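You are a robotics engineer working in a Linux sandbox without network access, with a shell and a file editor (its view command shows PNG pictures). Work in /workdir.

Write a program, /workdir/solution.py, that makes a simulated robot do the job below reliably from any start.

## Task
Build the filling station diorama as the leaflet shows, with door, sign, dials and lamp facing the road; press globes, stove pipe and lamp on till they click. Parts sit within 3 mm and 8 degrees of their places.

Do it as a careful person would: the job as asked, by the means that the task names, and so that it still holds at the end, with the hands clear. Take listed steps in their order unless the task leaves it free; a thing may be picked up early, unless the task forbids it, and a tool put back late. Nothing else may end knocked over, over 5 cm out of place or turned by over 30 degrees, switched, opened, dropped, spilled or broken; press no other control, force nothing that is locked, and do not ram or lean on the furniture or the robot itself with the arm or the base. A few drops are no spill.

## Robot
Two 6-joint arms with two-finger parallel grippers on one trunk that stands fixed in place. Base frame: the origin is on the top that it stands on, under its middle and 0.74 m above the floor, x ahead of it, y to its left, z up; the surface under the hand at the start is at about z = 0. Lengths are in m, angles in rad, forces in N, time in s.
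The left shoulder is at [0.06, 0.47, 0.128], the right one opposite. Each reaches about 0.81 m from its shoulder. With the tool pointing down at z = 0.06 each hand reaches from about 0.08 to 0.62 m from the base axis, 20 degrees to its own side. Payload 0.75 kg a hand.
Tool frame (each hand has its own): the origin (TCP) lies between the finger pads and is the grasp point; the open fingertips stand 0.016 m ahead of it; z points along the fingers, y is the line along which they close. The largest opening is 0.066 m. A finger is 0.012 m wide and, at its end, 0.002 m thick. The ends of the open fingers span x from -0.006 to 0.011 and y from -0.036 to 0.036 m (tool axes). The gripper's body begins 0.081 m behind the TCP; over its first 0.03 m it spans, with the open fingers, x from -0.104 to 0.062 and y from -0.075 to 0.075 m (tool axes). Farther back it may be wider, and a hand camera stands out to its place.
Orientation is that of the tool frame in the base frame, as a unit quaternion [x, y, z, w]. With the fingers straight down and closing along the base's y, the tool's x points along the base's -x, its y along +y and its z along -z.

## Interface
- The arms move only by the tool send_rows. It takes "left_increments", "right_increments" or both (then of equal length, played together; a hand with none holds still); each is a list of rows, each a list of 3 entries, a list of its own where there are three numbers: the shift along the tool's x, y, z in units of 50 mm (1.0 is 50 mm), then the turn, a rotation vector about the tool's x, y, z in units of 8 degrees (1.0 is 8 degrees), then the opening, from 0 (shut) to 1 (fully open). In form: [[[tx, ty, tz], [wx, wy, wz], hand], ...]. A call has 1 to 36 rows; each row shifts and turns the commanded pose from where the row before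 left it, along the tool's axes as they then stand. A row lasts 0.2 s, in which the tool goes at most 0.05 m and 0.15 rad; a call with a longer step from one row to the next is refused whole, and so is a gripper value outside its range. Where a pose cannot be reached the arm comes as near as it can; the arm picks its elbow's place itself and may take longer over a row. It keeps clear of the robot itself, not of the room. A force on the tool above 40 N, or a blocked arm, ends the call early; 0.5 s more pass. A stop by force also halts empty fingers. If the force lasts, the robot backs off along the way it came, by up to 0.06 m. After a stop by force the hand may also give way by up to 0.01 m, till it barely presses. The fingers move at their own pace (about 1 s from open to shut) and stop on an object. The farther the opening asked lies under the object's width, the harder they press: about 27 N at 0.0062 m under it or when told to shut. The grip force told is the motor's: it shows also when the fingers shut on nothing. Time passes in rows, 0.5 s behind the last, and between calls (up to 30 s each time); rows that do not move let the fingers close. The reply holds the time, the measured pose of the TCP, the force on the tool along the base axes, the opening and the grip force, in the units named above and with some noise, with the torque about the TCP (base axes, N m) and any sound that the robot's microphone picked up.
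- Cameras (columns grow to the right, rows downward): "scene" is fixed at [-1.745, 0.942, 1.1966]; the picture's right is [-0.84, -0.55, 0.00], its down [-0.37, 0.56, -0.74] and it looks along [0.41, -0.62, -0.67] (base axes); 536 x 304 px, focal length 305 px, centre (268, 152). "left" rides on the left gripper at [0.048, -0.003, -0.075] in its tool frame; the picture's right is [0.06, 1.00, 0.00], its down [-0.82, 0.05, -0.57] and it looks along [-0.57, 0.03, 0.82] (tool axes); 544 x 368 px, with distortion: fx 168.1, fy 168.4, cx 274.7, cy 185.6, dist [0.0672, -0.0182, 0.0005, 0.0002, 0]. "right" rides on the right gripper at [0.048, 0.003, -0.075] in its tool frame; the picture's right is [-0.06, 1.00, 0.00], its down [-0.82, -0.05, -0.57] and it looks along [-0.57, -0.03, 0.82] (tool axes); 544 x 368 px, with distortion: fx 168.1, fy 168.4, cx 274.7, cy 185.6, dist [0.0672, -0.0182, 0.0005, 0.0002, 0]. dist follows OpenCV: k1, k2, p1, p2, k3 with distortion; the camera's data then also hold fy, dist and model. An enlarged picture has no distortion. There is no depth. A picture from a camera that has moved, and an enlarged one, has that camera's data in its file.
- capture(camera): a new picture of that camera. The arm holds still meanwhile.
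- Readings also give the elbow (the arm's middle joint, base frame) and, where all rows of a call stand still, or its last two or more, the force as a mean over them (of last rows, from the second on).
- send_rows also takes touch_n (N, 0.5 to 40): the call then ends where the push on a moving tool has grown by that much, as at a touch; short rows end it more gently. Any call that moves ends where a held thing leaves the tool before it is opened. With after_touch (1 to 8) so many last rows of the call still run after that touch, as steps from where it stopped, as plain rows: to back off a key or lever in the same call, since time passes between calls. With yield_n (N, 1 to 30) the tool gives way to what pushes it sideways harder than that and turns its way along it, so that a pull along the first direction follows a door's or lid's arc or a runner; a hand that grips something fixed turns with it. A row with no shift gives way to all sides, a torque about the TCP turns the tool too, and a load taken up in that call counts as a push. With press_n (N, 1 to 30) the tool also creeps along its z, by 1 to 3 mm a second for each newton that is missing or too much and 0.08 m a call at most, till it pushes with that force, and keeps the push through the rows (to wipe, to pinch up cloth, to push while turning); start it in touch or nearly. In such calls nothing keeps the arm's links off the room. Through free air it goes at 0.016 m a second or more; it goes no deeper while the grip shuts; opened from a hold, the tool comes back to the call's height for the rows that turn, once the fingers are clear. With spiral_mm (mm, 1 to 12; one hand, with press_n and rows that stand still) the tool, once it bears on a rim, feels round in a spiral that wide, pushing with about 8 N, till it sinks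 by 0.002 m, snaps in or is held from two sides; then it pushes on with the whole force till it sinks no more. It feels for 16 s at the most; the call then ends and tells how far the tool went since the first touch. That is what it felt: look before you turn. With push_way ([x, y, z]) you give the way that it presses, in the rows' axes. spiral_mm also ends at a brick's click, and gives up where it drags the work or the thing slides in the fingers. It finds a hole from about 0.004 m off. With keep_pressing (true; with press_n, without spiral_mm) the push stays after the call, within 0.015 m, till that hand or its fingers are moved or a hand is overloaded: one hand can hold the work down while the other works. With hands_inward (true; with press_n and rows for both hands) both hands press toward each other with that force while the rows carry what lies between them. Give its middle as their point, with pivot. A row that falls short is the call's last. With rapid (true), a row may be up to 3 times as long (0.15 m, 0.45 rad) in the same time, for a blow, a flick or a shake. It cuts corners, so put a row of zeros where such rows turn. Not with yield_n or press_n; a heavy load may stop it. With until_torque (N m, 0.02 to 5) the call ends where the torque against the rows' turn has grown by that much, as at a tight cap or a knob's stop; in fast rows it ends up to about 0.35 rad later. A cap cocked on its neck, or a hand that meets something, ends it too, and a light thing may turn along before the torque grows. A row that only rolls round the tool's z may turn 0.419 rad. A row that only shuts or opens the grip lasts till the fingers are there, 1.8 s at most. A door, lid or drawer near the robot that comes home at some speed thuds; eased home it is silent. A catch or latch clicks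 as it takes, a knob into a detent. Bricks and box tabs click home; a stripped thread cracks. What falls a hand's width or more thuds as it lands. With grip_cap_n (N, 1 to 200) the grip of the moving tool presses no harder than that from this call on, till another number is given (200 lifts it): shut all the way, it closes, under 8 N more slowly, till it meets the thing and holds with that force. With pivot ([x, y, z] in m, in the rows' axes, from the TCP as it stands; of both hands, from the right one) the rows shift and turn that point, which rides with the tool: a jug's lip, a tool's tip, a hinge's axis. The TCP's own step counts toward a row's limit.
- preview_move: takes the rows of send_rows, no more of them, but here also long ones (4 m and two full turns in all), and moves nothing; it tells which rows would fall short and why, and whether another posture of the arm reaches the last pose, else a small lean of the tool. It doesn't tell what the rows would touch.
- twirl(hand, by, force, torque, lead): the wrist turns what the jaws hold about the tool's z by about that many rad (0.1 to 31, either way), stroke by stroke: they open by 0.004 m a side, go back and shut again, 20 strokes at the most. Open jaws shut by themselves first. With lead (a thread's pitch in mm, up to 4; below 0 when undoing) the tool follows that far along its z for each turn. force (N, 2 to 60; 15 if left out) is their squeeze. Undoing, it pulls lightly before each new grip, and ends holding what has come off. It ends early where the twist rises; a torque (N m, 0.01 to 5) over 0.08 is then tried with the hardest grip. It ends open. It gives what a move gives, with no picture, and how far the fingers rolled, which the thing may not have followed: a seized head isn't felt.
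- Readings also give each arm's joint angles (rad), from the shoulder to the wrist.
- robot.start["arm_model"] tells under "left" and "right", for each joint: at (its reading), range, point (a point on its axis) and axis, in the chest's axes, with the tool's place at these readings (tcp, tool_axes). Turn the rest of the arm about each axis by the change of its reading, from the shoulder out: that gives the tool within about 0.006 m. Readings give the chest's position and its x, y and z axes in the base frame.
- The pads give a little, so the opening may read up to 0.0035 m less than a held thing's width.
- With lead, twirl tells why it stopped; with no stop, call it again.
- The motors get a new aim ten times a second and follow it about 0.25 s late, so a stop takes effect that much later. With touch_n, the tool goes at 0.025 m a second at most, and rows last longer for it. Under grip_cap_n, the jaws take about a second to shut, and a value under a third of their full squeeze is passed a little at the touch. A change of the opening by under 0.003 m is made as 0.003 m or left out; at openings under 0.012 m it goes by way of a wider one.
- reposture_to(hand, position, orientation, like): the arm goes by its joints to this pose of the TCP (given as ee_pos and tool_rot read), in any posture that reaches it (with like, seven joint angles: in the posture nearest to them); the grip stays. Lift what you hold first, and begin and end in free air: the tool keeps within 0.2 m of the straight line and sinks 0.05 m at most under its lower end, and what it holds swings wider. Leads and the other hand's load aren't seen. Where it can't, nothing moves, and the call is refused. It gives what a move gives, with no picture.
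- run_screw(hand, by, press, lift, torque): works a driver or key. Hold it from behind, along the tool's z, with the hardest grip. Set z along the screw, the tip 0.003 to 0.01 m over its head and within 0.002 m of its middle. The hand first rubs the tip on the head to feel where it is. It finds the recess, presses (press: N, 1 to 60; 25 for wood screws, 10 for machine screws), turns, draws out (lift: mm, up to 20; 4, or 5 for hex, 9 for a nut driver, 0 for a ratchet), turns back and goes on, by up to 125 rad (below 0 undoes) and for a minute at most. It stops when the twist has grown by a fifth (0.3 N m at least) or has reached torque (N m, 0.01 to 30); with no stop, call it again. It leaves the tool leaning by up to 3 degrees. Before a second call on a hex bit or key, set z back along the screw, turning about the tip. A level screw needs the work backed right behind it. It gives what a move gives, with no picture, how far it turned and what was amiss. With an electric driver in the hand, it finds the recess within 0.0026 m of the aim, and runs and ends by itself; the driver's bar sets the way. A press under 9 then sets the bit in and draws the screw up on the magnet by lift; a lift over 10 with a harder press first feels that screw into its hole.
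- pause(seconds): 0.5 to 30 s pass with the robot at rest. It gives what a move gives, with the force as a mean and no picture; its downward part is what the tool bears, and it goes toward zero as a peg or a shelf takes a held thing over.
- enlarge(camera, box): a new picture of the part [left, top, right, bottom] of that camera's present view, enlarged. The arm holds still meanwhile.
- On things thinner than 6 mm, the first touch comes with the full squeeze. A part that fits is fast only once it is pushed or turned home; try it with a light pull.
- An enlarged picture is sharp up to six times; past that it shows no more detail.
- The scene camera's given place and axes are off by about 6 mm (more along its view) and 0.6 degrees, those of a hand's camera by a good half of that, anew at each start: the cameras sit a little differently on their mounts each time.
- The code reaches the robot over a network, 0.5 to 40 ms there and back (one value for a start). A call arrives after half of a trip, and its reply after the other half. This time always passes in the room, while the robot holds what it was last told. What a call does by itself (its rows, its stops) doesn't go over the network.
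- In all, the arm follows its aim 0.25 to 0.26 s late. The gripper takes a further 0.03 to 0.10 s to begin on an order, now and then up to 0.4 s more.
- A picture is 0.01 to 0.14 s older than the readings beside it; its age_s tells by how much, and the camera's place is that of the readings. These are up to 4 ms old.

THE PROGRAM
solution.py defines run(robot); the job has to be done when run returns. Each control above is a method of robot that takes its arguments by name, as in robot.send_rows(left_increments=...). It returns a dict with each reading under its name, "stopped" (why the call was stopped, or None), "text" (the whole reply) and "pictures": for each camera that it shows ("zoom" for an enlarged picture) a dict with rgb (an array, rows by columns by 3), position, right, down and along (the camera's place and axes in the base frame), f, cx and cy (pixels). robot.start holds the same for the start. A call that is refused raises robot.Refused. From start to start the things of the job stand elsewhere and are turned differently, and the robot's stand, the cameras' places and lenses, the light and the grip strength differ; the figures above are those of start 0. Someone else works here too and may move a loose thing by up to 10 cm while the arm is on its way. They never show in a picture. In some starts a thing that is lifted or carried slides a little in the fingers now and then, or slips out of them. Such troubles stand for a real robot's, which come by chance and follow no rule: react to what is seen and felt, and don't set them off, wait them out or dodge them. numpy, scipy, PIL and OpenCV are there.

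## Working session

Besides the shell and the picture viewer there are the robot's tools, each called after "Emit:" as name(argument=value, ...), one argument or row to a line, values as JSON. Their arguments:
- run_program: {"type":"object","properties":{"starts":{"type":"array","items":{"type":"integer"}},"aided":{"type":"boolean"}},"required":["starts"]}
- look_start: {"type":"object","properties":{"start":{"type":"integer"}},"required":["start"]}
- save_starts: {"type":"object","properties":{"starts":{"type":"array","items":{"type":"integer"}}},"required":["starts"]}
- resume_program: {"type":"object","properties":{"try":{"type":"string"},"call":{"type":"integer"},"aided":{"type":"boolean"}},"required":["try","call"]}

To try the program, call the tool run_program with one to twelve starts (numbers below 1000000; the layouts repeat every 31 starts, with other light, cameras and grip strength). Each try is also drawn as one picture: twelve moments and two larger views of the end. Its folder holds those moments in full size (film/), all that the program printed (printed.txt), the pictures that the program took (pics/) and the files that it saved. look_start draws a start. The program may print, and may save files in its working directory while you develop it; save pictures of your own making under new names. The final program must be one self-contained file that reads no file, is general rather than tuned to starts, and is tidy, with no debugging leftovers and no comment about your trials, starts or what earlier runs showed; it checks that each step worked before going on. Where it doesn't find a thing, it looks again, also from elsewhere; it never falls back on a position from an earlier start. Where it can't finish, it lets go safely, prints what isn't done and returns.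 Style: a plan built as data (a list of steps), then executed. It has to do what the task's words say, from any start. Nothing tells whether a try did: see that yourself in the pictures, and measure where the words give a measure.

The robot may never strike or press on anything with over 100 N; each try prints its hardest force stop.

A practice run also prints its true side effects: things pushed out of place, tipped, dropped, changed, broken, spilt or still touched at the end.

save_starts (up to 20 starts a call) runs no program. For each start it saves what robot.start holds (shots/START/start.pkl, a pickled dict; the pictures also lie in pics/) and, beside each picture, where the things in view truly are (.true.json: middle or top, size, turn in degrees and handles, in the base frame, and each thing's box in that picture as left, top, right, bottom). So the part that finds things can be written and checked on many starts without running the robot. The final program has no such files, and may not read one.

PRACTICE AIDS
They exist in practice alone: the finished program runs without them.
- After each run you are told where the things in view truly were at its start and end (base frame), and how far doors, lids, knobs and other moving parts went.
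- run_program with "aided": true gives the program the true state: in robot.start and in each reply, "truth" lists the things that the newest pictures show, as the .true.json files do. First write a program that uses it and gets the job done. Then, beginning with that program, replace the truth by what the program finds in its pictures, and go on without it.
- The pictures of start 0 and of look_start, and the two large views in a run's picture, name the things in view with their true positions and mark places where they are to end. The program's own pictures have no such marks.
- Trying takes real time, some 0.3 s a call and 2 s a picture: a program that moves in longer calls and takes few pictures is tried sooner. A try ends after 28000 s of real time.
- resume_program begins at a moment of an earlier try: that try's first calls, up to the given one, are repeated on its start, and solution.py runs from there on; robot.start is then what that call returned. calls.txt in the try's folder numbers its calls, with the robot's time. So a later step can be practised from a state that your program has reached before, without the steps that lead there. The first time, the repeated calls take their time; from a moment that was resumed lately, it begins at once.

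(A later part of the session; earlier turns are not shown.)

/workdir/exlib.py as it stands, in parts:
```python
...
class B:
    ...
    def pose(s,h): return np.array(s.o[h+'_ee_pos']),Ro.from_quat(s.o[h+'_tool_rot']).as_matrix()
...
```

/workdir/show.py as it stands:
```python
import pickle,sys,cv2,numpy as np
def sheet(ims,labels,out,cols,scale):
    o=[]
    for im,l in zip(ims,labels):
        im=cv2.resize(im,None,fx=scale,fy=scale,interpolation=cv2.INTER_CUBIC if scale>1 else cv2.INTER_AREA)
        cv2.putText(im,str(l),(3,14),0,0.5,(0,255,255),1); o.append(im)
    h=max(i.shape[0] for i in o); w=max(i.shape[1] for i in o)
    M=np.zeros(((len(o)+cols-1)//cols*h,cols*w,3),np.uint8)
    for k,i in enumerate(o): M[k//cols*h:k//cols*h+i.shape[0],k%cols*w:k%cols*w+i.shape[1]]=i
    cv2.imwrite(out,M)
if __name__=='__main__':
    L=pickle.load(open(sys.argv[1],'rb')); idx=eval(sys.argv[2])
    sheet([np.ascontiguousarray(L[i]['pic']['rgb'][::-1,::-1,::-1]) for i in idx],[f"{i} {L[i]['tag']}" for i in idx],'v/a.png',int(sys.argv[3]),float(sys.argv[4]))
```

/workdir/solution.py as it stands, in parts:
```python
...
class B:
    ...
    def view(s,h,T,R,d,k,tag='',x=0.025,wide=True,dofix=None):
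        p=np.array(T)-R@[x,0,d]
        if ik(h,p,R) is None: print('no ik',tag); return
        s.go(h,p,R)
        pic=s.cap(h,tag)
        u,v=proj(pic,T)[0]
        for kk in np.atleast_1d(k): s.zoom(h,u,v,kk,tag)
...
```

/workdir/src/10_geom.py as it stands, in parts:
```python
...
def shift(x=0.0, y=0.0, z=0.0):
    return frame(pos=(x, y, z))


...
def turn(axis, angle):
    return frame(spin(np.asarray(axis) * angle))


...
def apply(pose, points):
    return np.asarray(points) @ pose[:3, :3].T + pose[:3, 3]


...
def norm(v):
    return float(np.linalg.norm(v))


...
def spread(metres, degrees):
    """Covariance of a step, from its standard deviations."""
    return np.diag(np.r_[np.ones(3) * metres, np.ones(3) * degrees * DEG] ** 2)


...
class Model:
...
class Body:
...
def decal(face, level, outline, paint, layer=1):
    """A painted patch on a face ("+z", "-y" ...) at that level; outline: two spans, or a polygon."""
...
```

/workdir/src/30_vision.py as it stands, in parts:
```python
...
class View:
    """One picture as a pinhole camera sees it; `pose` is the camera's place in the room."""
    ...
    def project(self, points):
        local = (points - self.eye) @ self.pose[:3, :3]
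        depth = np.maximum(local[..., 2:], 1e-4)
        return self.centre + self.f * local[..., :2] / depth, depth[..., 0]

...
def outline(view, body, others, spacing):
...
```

View /workdir/v/a1.png

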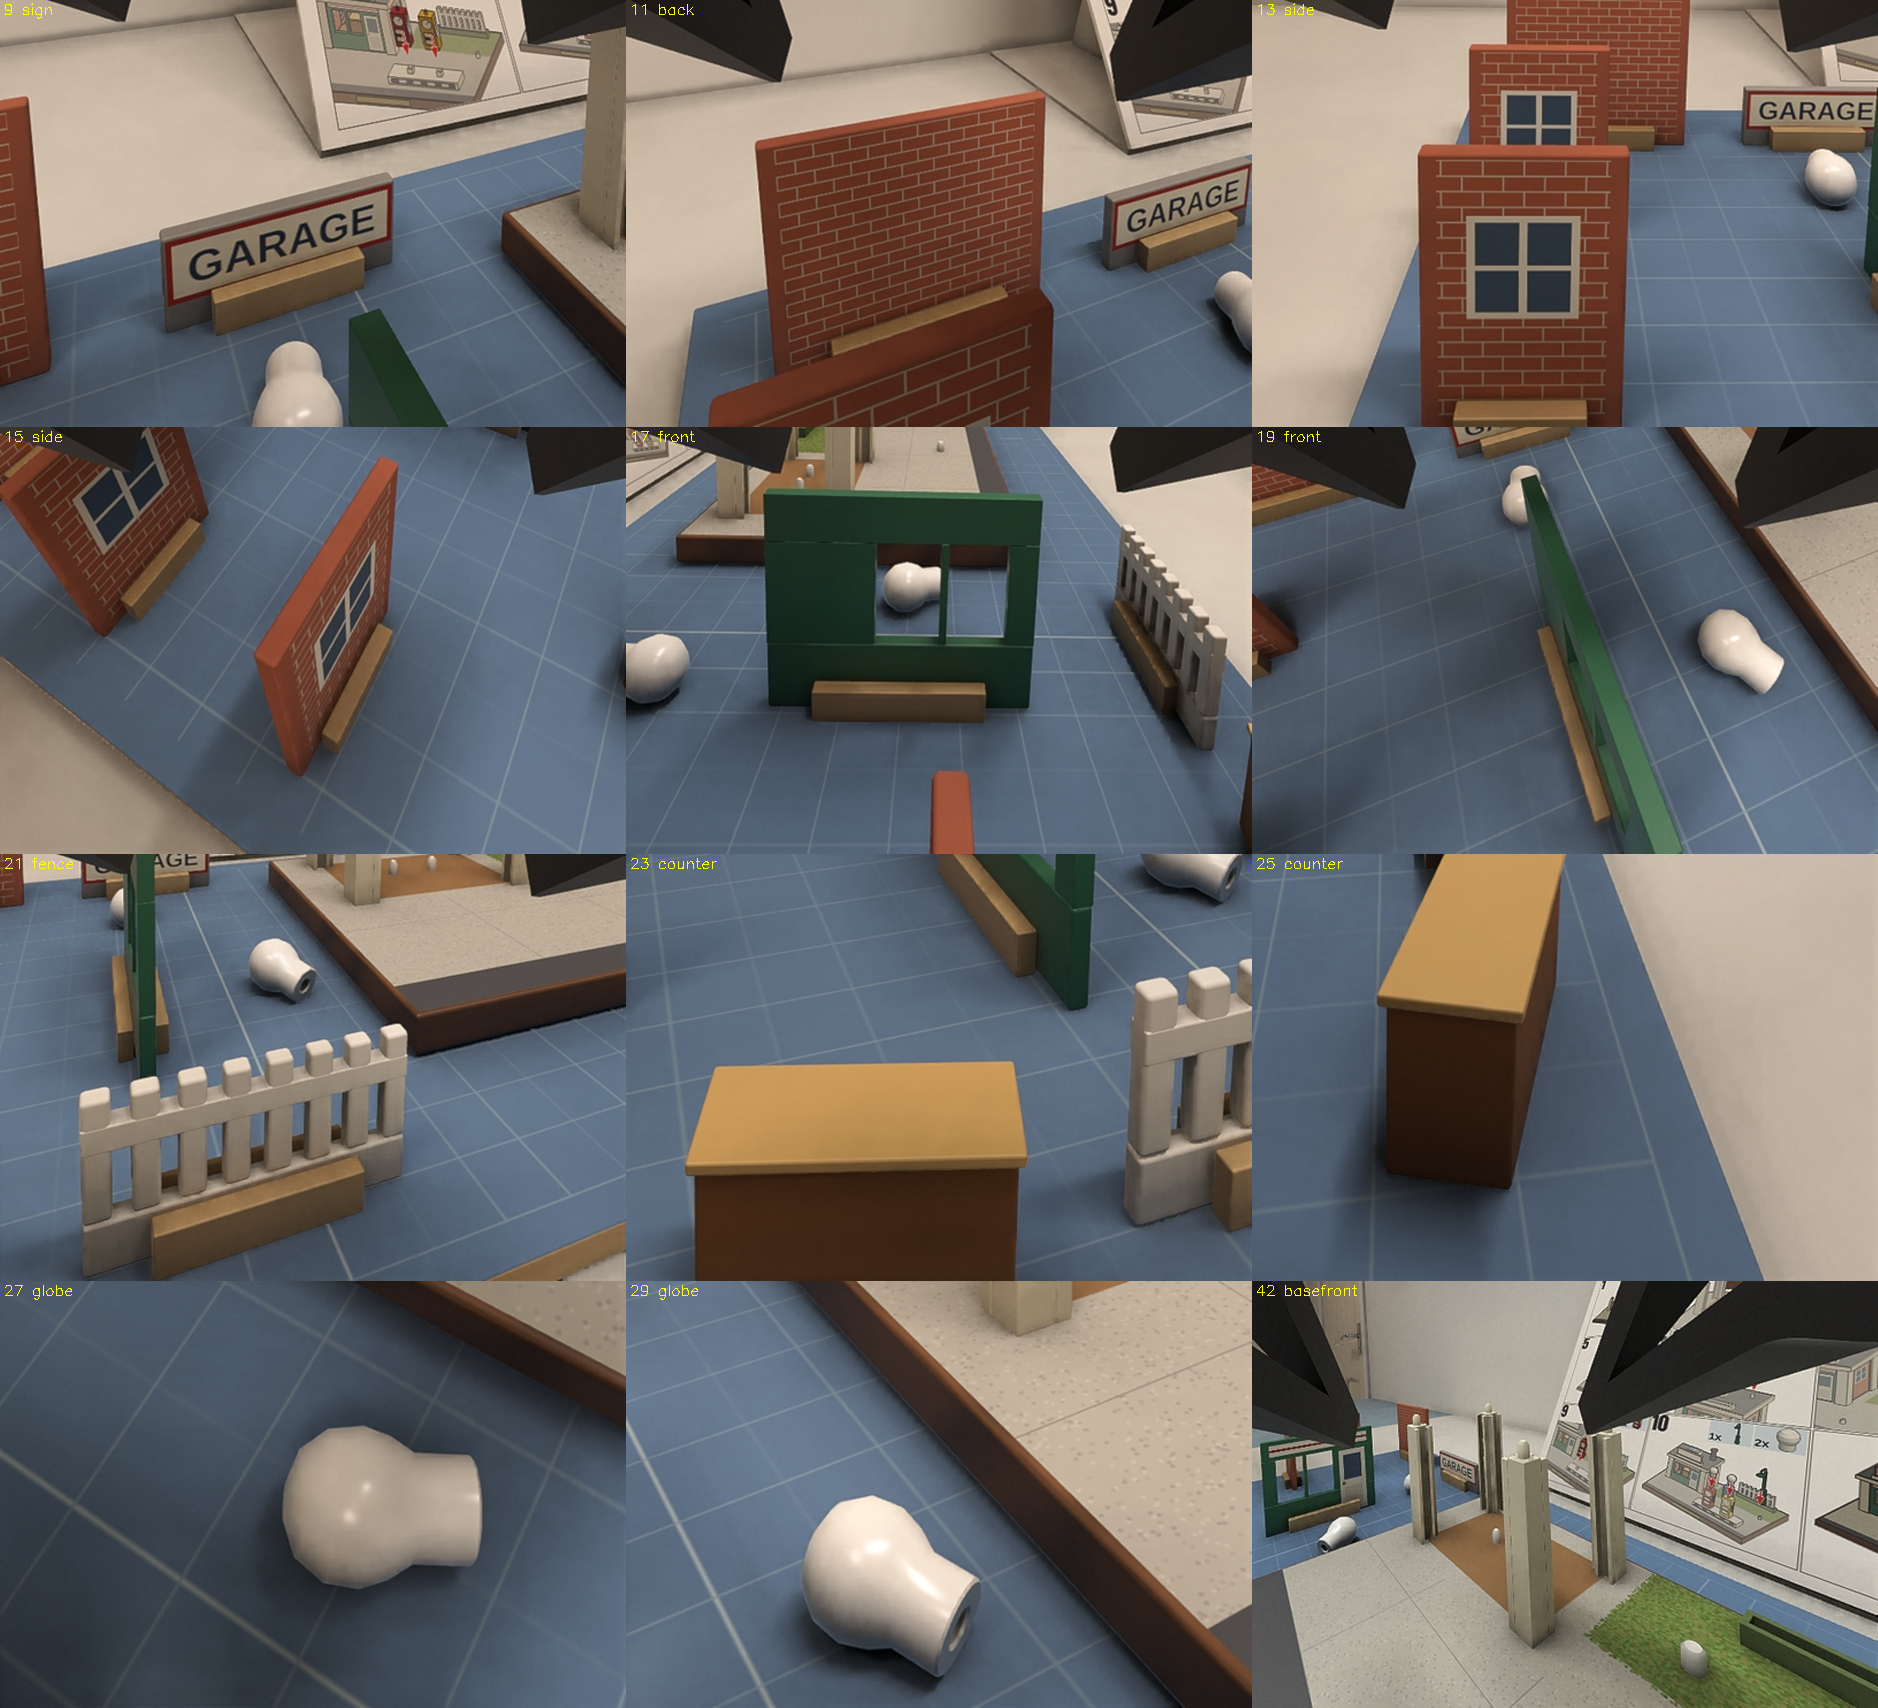

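View /workdir/v/a2.png

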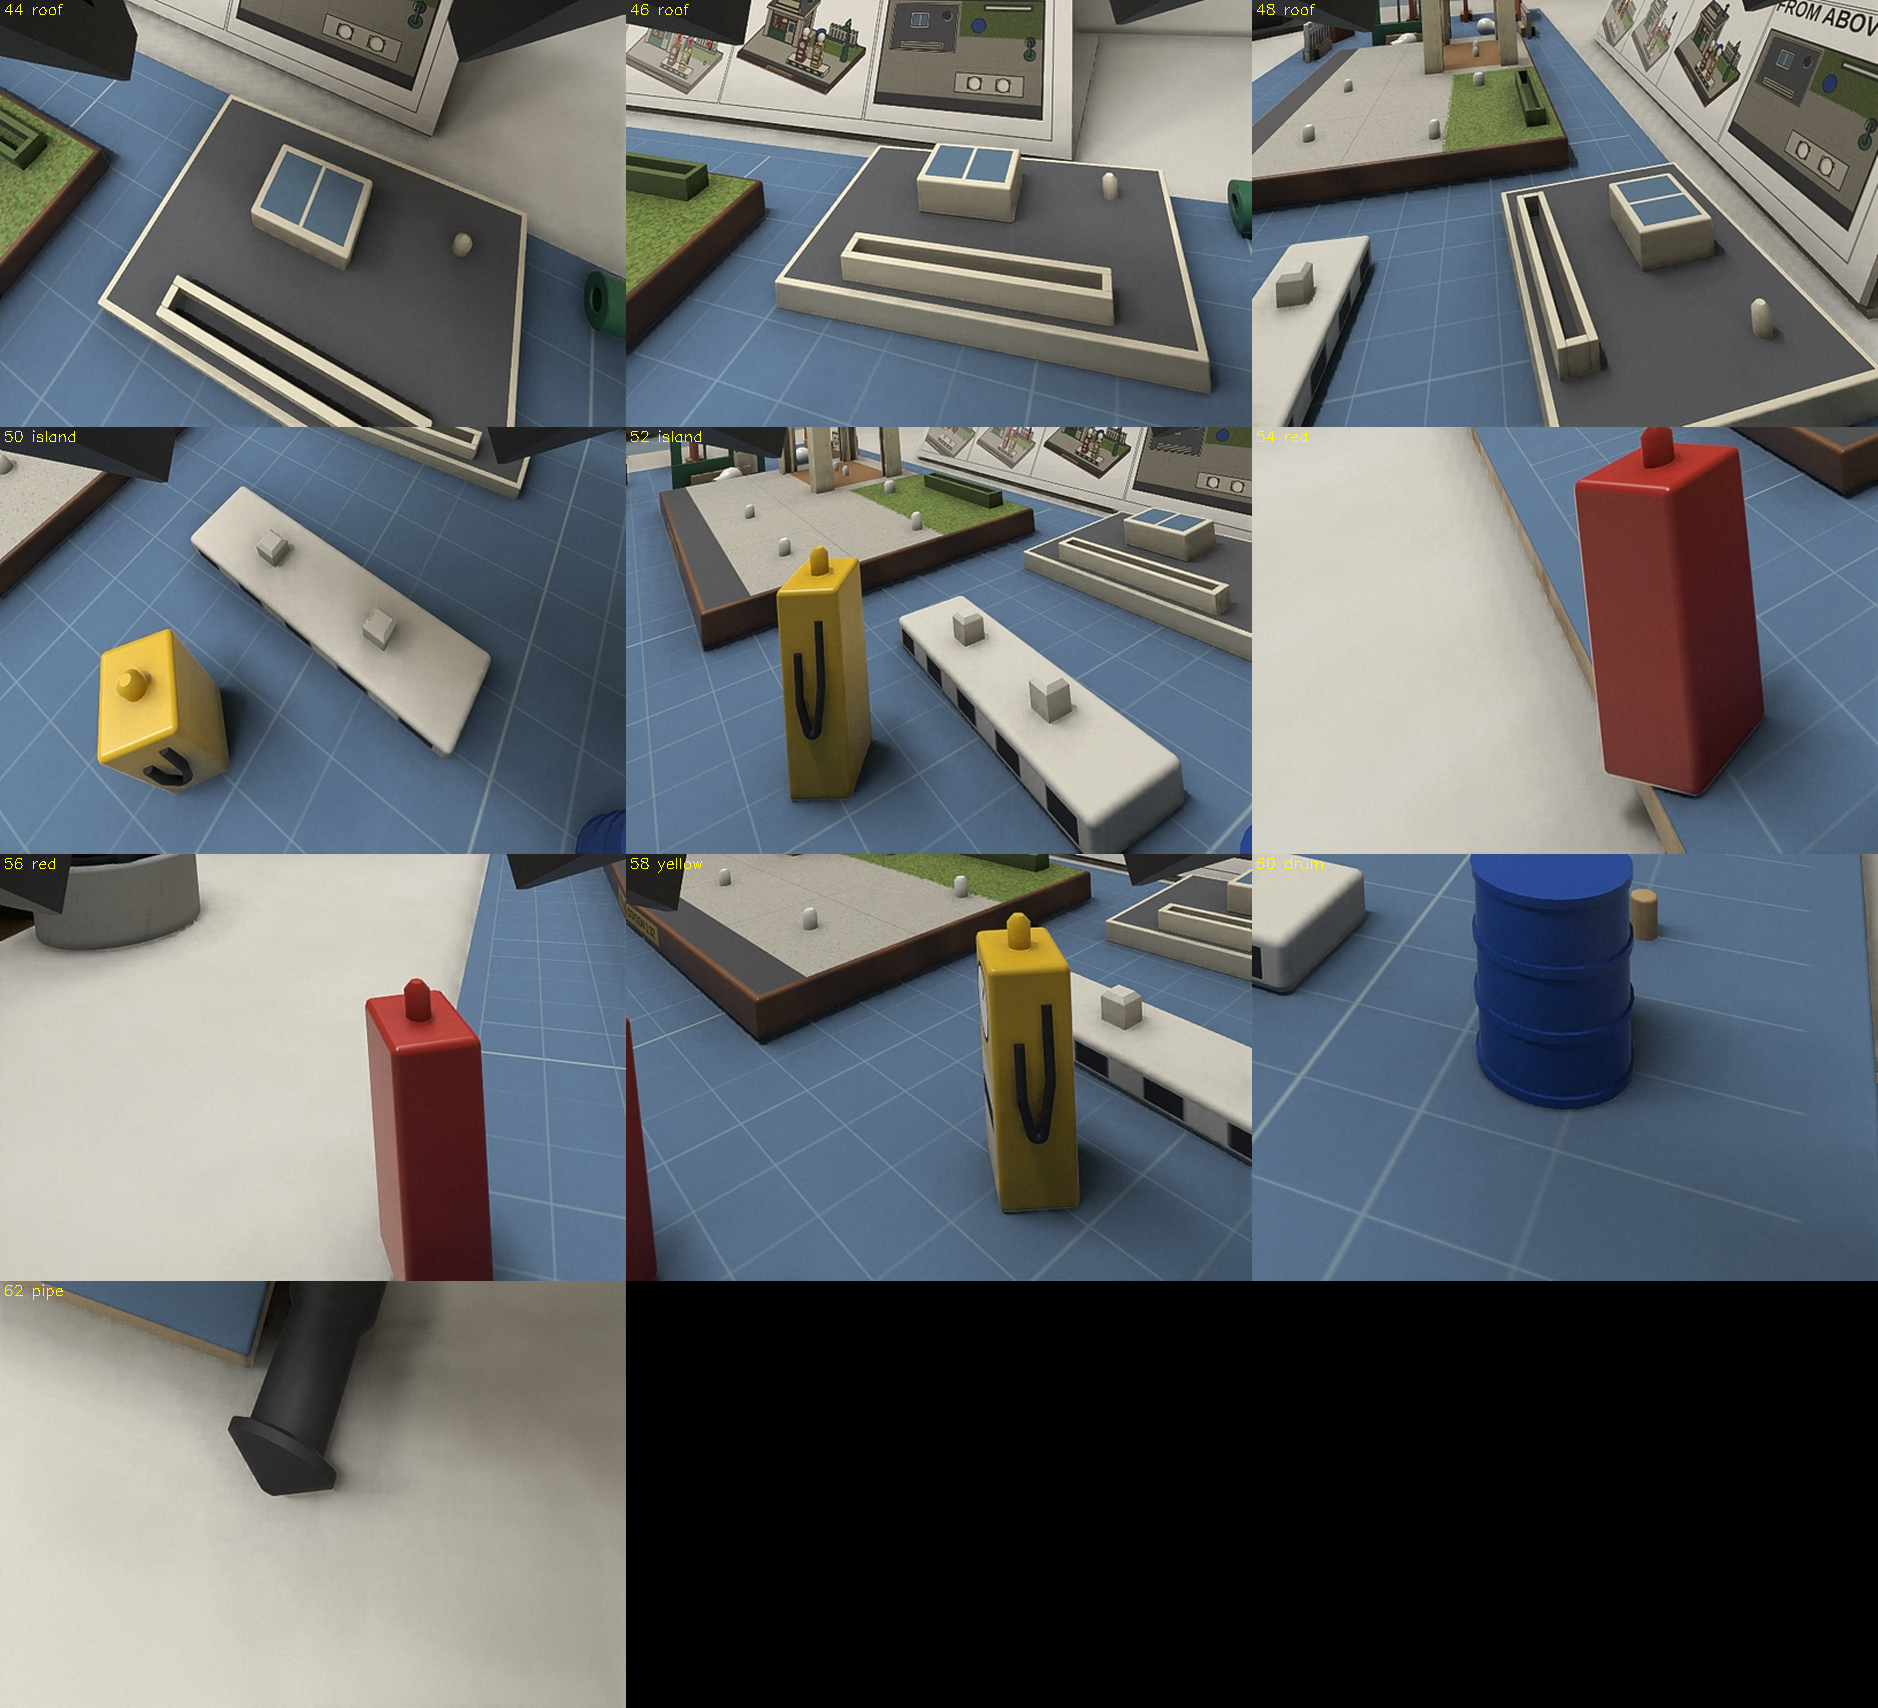

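View /workdir/v/a3.png

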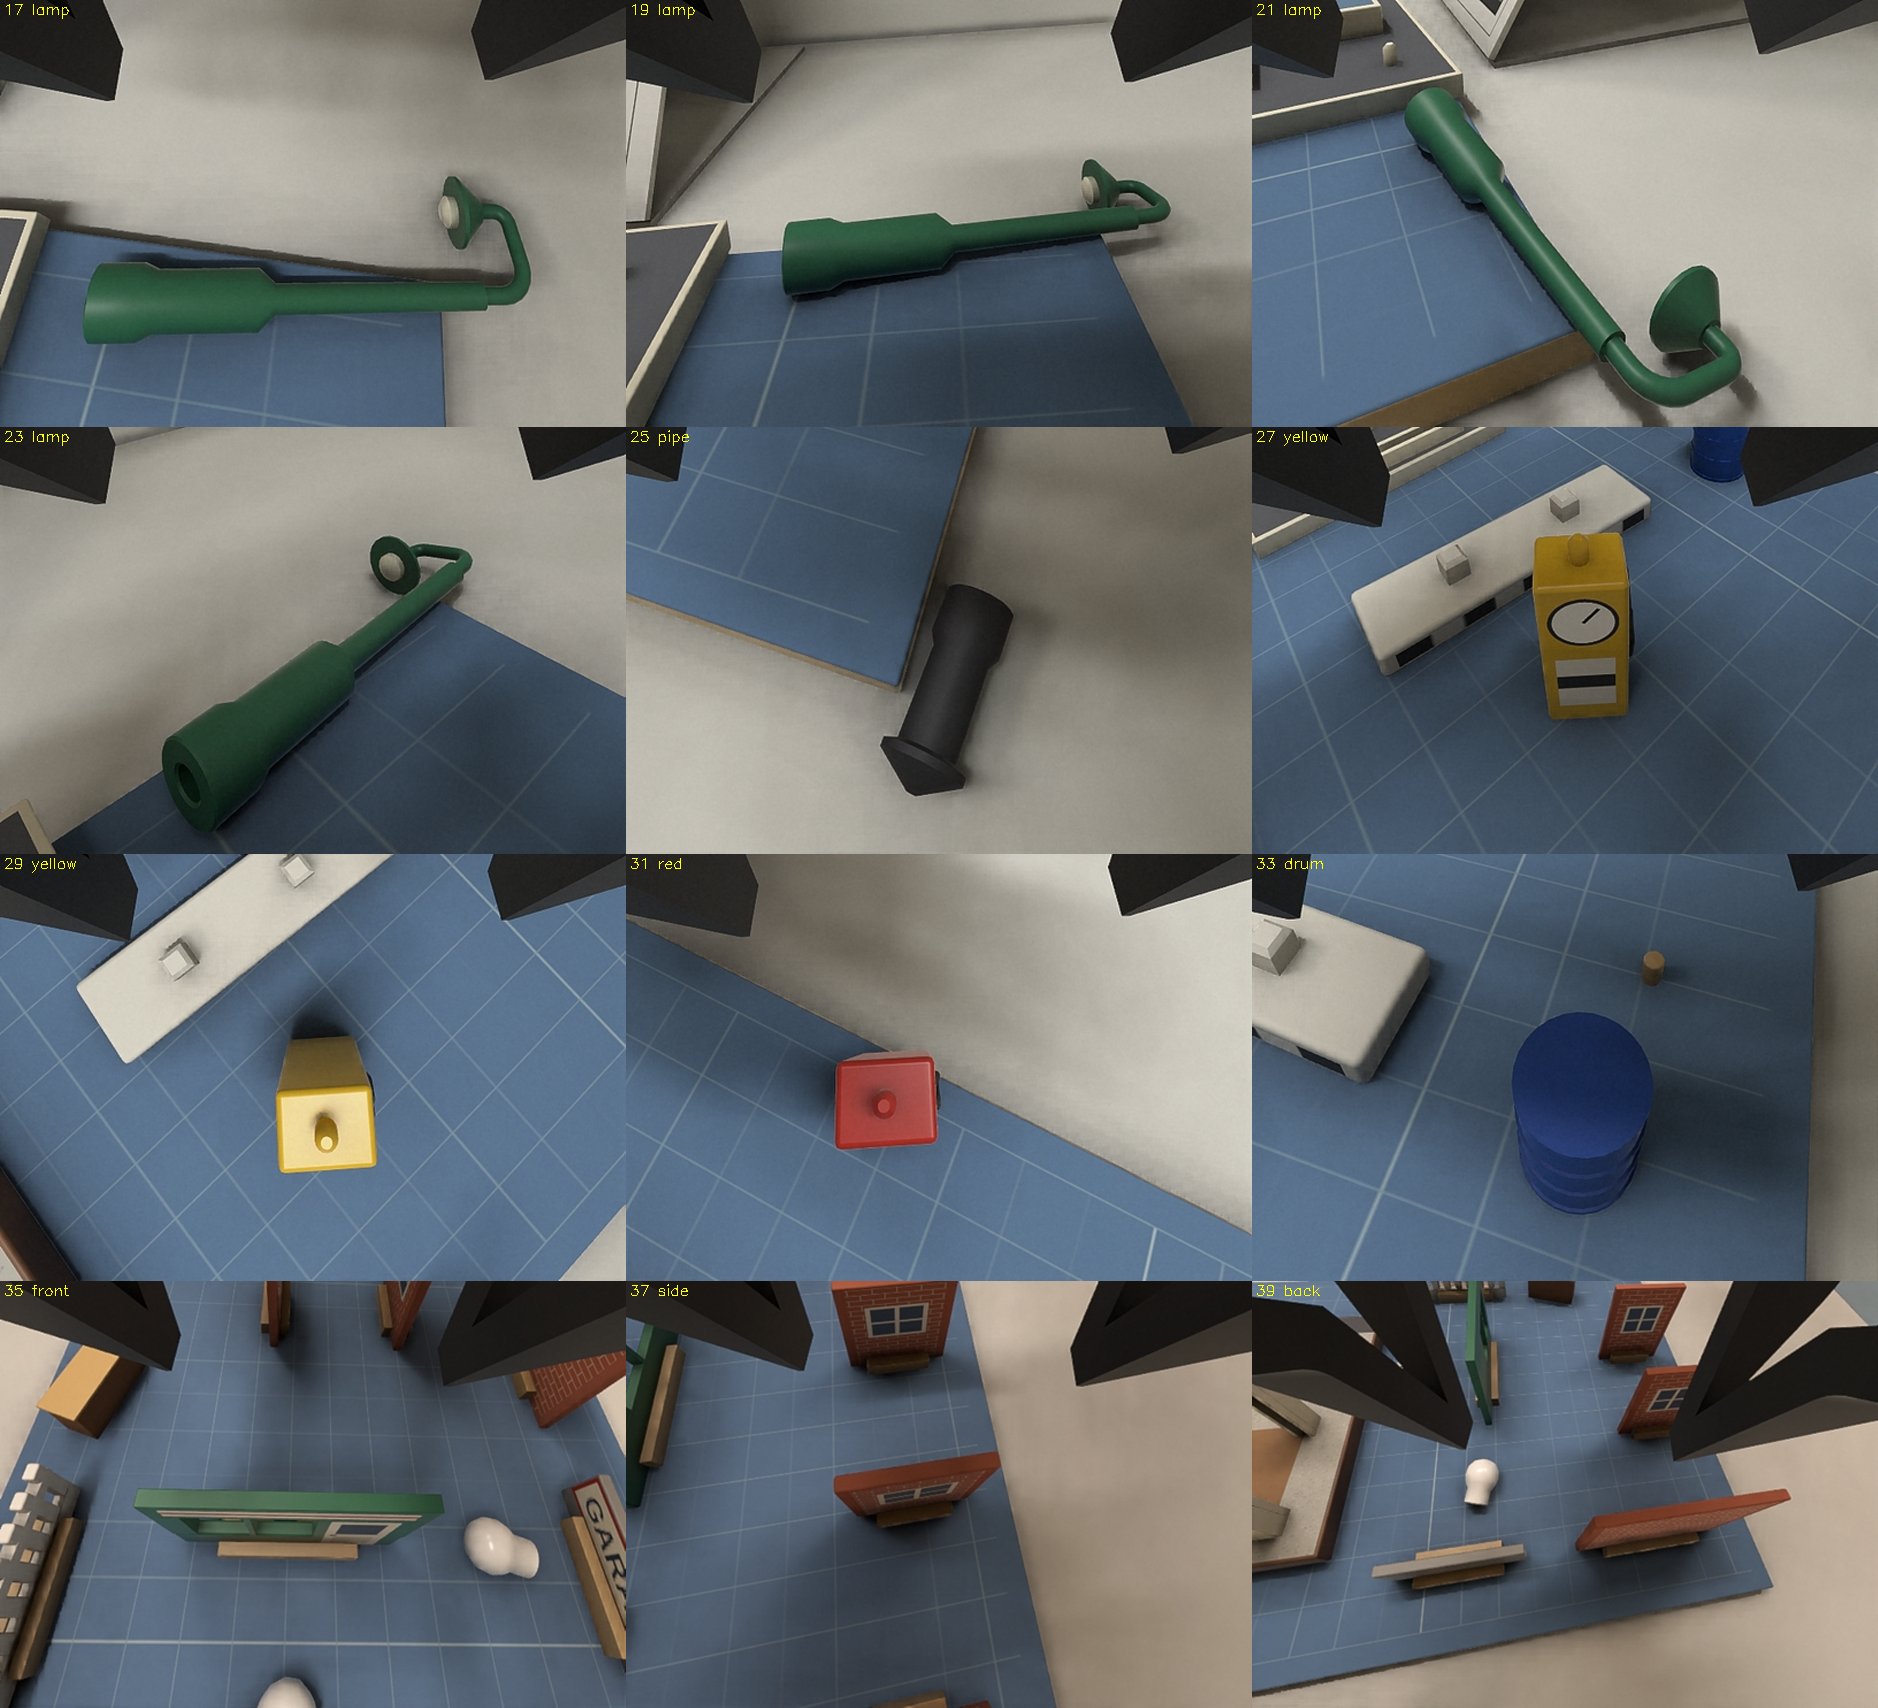

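```bash
cd /workdir
cat > src/05_paints.py <<'E'

# Colour under good light; how much darker and brighter it may look (log units); how far its
# saturation and its hue may stray; how much an edge of it is to be trusted.
PALETTE = {
    "table": ((200, 197, 187), 0.75, 0.25, 0.07, 0.06, 1.0),
    "mat": ((85, 114, 150), 0.9, 0.25, 0.12, 0.07, 1.0),
    "paving": ((180, 175, 162), 0.7, 0.25, 0.07, 0.06, 1.0),
    "road": ((88, 86, 88), 0.6, 0.3, 0.07, 0.06, 1.0),
    "floor": ((160, 112, 66), 0.9, 0.2, 0.14, 0.07, 1.0),
    "grass": ((104, 128, 56), 0.7, 0.3, 0.16, 0.12, 0.3),
    "hedge": ((85, 110, 60), 1.2, 0.2, 0.18, 0.09, 1.0),
    "walnut": ((115, 68, 44), 1.1, 0.3, 0.2, 0.08, 1.0),
    "wood": ((190, 150, 95), 1.2, 0.2, 0.16, 0.07, 1.0),
    "oak": ((205, 165, 92), 1.0, 0.2, 0.16, 0.07, 1.0),
    "cream": ((215, 205, 175), 1.3, 0.2, 0.1, 0.06, 1.0),
    "white": ((220, 217, 208), 1.1, 0.2, 0.08, 0.07, 1.0),
    "grey": ((160, 160, 158), 1.0, 0.3, 0.07, 0.07, 1.0),
    "brick": ((170, 85, 60), 1.1, 0.2, 0.22, 0.08, 1.0),
    "green": ((50, 125, 82), 1.2, 0.25, 0.22, 0.1, 1.0),
    "glass": ((85, 120, 150), 1.1, 0.3, 0.16, 0.08, 1.0),
    "red": ((190, 40, 35), 1.0, 0.4, 0.35, 0.1, 1.0),
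    "yellow": ((225, 175, 35), 1.0, 0.5, 0.4, 0.1, 1.0),
    "blue": ((30, 65, 160), 1.0, 0.4, 0.3, 0.1, 1.0),
    "black": ((48, 48, 50), 1.2, 0.45, 0.08, 0.08, 1.0),
    "hand": ((30, 30, 30), 1.2, 0.7, 0.1, 0.1, 1.0),
    "other": ((128, 128, 128), 3.0, 3.0, 3.0, 3.0, 0.0),
    "unknown": ((128, 128, 128), 3.0, 3.0, 3.0, 3.0, 0.5),
}
PAINTS = list(PALETTE)
PAINT_RGB = np.array([p[0] for p in PALETTE.values()], np.float32)
PAINT_TONE = np.log(PAINT_RGB + 14)
PAINT_HUE = PAINT_TONE - PAINT_TONE.mean(1, keepdims=True) + np.float32([1e-4, 0, -1e-4])
PAINT_HUE /= np.linalg.norm(PAINT_HUE, axis=1, keepdims=True)
PAINT_RANGE = np.array([p[1:5] for p in PALETTE.values()], np.float32)
PAINT_TRUST = np.array([p[5] for p in PALETTE.values()])
GROUND_PAINTS = [PAINTS.index(name) for name in ("table", "mat", "paving", "road")]
E
cat > src/20_models.py <<'E'


# ---------------------------------------------------------------- the kit, in mm
# Each model stands on z = 0 and faces -y, the side of the road.

def table_model():
    return Model([box((-400, 700), 900, (-30, 0), "table")])


def board_model():
    return Model([box(390, 150, (-9, -0.3), "wood"), decal("+z", -0.3, (389.7, 149.7), "mat", 30)])


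def base_model():
    top = 14§
    return Model([box(140, 90, (0, top), "walnut", 1.5), decal("+z", top, (138.5, 88.5), "paving"),
                  decal("+z", top, (138.5, (-88.5, -70§)), "road", 2)])
E
cat > build.py <<'E'
import glob,sys
def source(files=None):
    return "".join(open(f).read() for f in sorted(files or glob.glob('/workdir/src/*.py'))).replace('§','')
if __name__=='__main__':
    s=source()
    for f in sys.argv[1:]: s+="\n\n"+open(f).read()
    open('/workdir/solution.py','w').write(s); print(len(s.splitlines()),'lines')
E
cat > dev.py <<'E'
import sys,types,pickle,time,json,glob,os
import numpy as np,cv2
np.set_printoptions(precision=4,suppress=True,linewidth=200)
import build
open('/workdir/lib.py','w').write(build.source())
import lib
from lib import *
from show import sheet
def load(run): return pickle.load(open(f'/workdir/runs/{run}/log.pkl','rb'))
def draw(view,bodies,others=(),scale=2,spacing=3,col=(0,255,0),im=None,flip=True):
    if im is None: im=cv2.resize(view.rgb[...,::-1],None,fx=scale,fy=scale,interpolation=cv2.INTER_CUBIC)
    for b in bodies:
        l=outline(view,b,[o for o in list(bodies)+list(others) if o is not b],spacing)
        if not len(l.points): continue
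        p,_=view.project(apply(b.pose,l.points))
        for u,v in (p+.5)*scale-.5: cv2.circle(im,(int(round(u*16)),int(round(v*16))),10,col,-1,cv2.LINE_AA,4)
    return np.ascontiguousarray(im[::-1,::-1]) if flip else im
def ortho(view,pose,xr,yr,res=4,grid=10):
    "picture of the plane z=0 of pose; x right, y up; mm"
    xs=np.arange(xr[0],xr[1],1/res); ys=np.arange(yr[1],yr[0],-1/res)
    P=np.stack([*np.meshgrid(xs,ys),np.zeros((len(ys),len(xs)))],-1)*MM
    p,d=view.project(apply(pose,P))
    im=cv2.remap(view.rgb[...,::-1].copy(),p.astype(np.float32),None,cv2.INTER_CUBIC)
    im=np.clip(im*view.gain[::-1],0,255).astype(np.uint8)
    o=im.copy()
    for x in range(int(np.ceil(xr[0]/grid))*grid,xr[1],grid):
        u=int(round((x-xr[0])*res)); cv2.line(o,(u,0),(u,o.shape[0]),(0,255,255),1); cv2.putText(im,str(x),(u+1,o.shape[0]-3),0,0.35,(255,255,255),1)
    for y in range(int(np.ceil(yr[0]/grid))*grid,yr[1],grid):
        v=int(round((yr[1]-y)*res)); cv2.line(o,(0,v),(o.shape[1],v),(0,255,255),1); cv2.putText(im,str(y),(1,v-2),0,0.35,(255,255,255),1)
    return cv2.addWeighted(im,.8,o,.2,0)
def localise(views,bodies,others,cov,**kw):
    f=fit(views,bodies,others,views[0].eye.copy(),cov,**kw)
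    for v in views: v.pose=inv(f.move)@v.pose
    return f
E
cat > t1.py <<'E'
from dev import *
L=load('007_start17')
print([ (t['name'],t['centre'],t.get('yaw'),t.get('tilt')) for t in L[30]['truth']] if L[30]['truth'] else None)
print(L[30]['truth'][0])
print(json.dumps(json.load(open(glob.glob('shots/17/pics/*scene.true.json')[0])))[:6000])
E
python t1.py
```

```text
[('shop counter', [0.248, 0.279, 0.024], -108.0, 0), ('brick back wall', [0.477, 0.311, 0.047], -90.0, 0), ('brick side wall', [0.405, 0.336, 0.047], -90.0, 0), ('brick side wall', [0.333, 0.336, 0.047], -90.0, 0), ('shop front', [0.345, 0.216, 0.047], 0.0, 0), ('flat roof', [0.473, -0.238, 0.02], -87.0, 0), ('garage sign', [0.477, 0.201, 0.024], -90.0, 0), ('pump island', [0.36, -0.254, 0.019], 86.0, 0), ('red petrol pump', [0.222, -0.204, 0.04], 117.0, 0), ('yellow petrol pump', [0.307, -0.242, 0.04], -128.0, 0), ('oil drum', [0.344, -0.354, 0.025], 160.0, 0), ('picket fence', [0.247, 0.196, 0.029], -90.0, 0), ('stove pipe', [0.218, -0.409, 0.008], -96.0, 89), ('pump globe', [0.433, 0.212, 0.018], -105.0, 80), ('pump globe', [0.343, 0.16, 0.018], 121.0, 80), ('diorama base', [0.375, -0.009, 0.059], -90.0, 0)]
{'name': 'shop counter', 'centre': [0.248, 0.279, 0.024], 'size': [0.046, 0.02, 0.03], 'yaw': -108.0, 'tilt': 0, 'foot_top_z': [0.009, 0.039]}
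{"time_s": 0.0, "things": [{"name": "shop counter", "centre": [0.248, 0.279, 0.024], "size": [0.046, 0.02, 0.03], "yaw": -108.0, "tilt": 0, "foot_top_z": [0.009, 0.039], "box": [113, 198, 121, 207]}, {"name": "brick back wall", "centre": [0.477, 0.311, 0.047], "size": [0.089, 0.005, 0.076], "yaw": -90.0, "tilt": 0, "foot_top_z": [0.009, 0.085], "box": [67, 200, 77, 221]}, {"name": "brick side wall", "centre": [0.405, 0.336, 0.047], "size": [0.051, 0.005, 0.076], "yaw": -90.0, "tilt": 0, "foot_top_z": [0.009, 0.085], "box": [80, 204, 88, 219]}, {"name": "brick side wall", "centre": [0.333, 0.336, 0.047], "size": [0.051, 0.005, 0.076], "yaw": -90.0, "tilt": 0, "foot_top_z": [0.009, 0.085], "box": [94, 202, 102, 218]}, {"name": "shop front", "centre": [0.345, 0.216, 0.047], "size": [0.089, 0.005, 0.076], "yaw": 0.0, "tilt": 0, "foot_top_z": [0.009, 0.085], "box": [90, 189, 110, 200]}, {"name": "flat roof", "centre": [0.473, -0.238, 0.02], "size": [0.12, 0.082, 0.022], "yaw": -87.0, "tilt": 0, "foot_top_z": [0.009, 0.031], "box": [88, 146, 102, 158]}, {"name": "garage sign", "centre": [0.477, 0.201, 0.024], "size": [0.072, 0.005, 0.03], "yaw": -90.0, "tilt": 0, "foot_top_z": [0.009, 0.039], "box": [76, 192, 81, 204]}, {"name": "pump island", "centre": [0.36, -0.254, 0.019], "size": [0.11, 0.03, 0.02], "yaw": 86.0, "tilt": 0, "foot_top_z": [0.009, 0.029]}, {"name": "red petrol pump", "centre": [0.222, -0.204, 0.04], "size": [0.022, 0.017, 0.061], "yaw": 117.0, "tilt": 0, "foot_top_z": [0.009, 0.07]}, {"name": "yellow petrol pump", "centre": [0.307, -0.242, 0.04], "size": [0.022, 0.017, 0.061], "yaw": -128.0, "tilt": 0, "foot_top_z": [0.009, 0.07], "box": [117, 141, 123, 149]}, {"name": "oil drum", "centre": [0.344, -0.354, 0.025], "size": [0.023, 0.023, 0.032], "yaw": 160.0,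 "tilt": 0, "foot_top_z": [0.009, 0.041]}, {"name": "picket fence", "centre": [0.247, 0.196, 0.029], "size": [0.076, 0.005, 0.04], "yaw": -90.0, "tilt": 0, "foot_top_z": [0.009, 0.049], "box": [117, 185, 121, 198]}, {"name": "stove pipe", "centre": [0.218, -0.409, 0.008], "size": [0.017, 0.017, 0.037], "yaw": -96.0, "tilt": 89, "foot_top_z": [-0.001, 0.017]}, {"name": "pump globe", "centre": [0.433, 0.212, 0.018], "size": [0.02, 0.02, 0.027], "yaw": -105.0, "tilt": 80, "foot_top_z": [0.006, 0.031]}, {"name": "pump globe", "centre": [0.343, 0.16, 0.018], "size": [0.02, 0.02, 0.027], "yaw": 121.0, "tilt": 80, "foot_top_z": [0.006, 0.031]}, {"name": "diorama base", "centre": [0.375, -0.009, 0.059], "size": [0.28, 0.18, 0.099], "yaw": -90.0, "tilt": 0, "foot_top_z": [0.009, 0.108], "box": [82, 157, 118, 190]}]}
```

```bash
cd /workdir; cat > t1.py <<'E'
from dev import *
L=load('007_start17')
table=Body(table_model(),np.eye(4)); board=Body(board_model(),shift(.365,-.009,.009)@turn(Z,-90*DEG)); base=Body(base_model(),shift(.375,-.009,.009)@turn(Z,-90*DEG))
ims=[];P={}
for w,z in((0,1),(30,31),(36,37),(41,42),(32,33),(34,35)):
    vs=[View(L[w]['pic'])]; T0=vs[0].pose.copy()
    t=time.time()
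    f=localise(vs,[base,board],[table],spread(8*MM,3))
    v=View(L[z]['pic']); v.pose=vs[0].pose.copy(); vs.append(v)
    f2=localise(vs,[base,board],[table],spread(2*MM,.5))
    print(w,f.support,f2.support,gap(v.pose,T0,T0[:3,3])*np.r_[[1000]*3,[57.3]*3],time.time()-t)
    ims+=[draw(v,[base,board],[table],1.15) for v in vs]; P[z]=v.pose
sheet(ims,range(len(ims)),'v/a.png',3,1)
pickle.dump(P,open('v/P.pkl','wb'))
E
python t1.py
```

```text
0 0.10927394351913983 0.11277003567358104 [ 0.8128 -4.3261 -1.5009  2.8573 -3.2186 -1.8187] 0.15059804916381836
30 0.33647299879801496 0.28743533789037545 [-1.5792  7.5739 -5.1111  2.0686 -2.0182  0.6992] 0.14736437797546387
36 0.3846128390456302 0.33494826926644444 [-0.4132  0.6908 -0.7478 -1.1571 -1.2112 -1.6212] 0.10346412658691406
41 0.20476951274667896 0.3568509312390962 [-5.3726  5.6811  2.156   2.419  -1.2973  1.6997] 0.10602927207946777
32 0.2581047272616107 0.25398823581082336 [-5.5243  8.7456 -5.1316  1.492  -3.1847  0.2009] 0.09493803977966309
34 0.2845932639662436 0.29221003418296426 [-2.8162  7.5793 -4.5683  1.9803 -1.7994  0.8062] 0.14396095275878906
```

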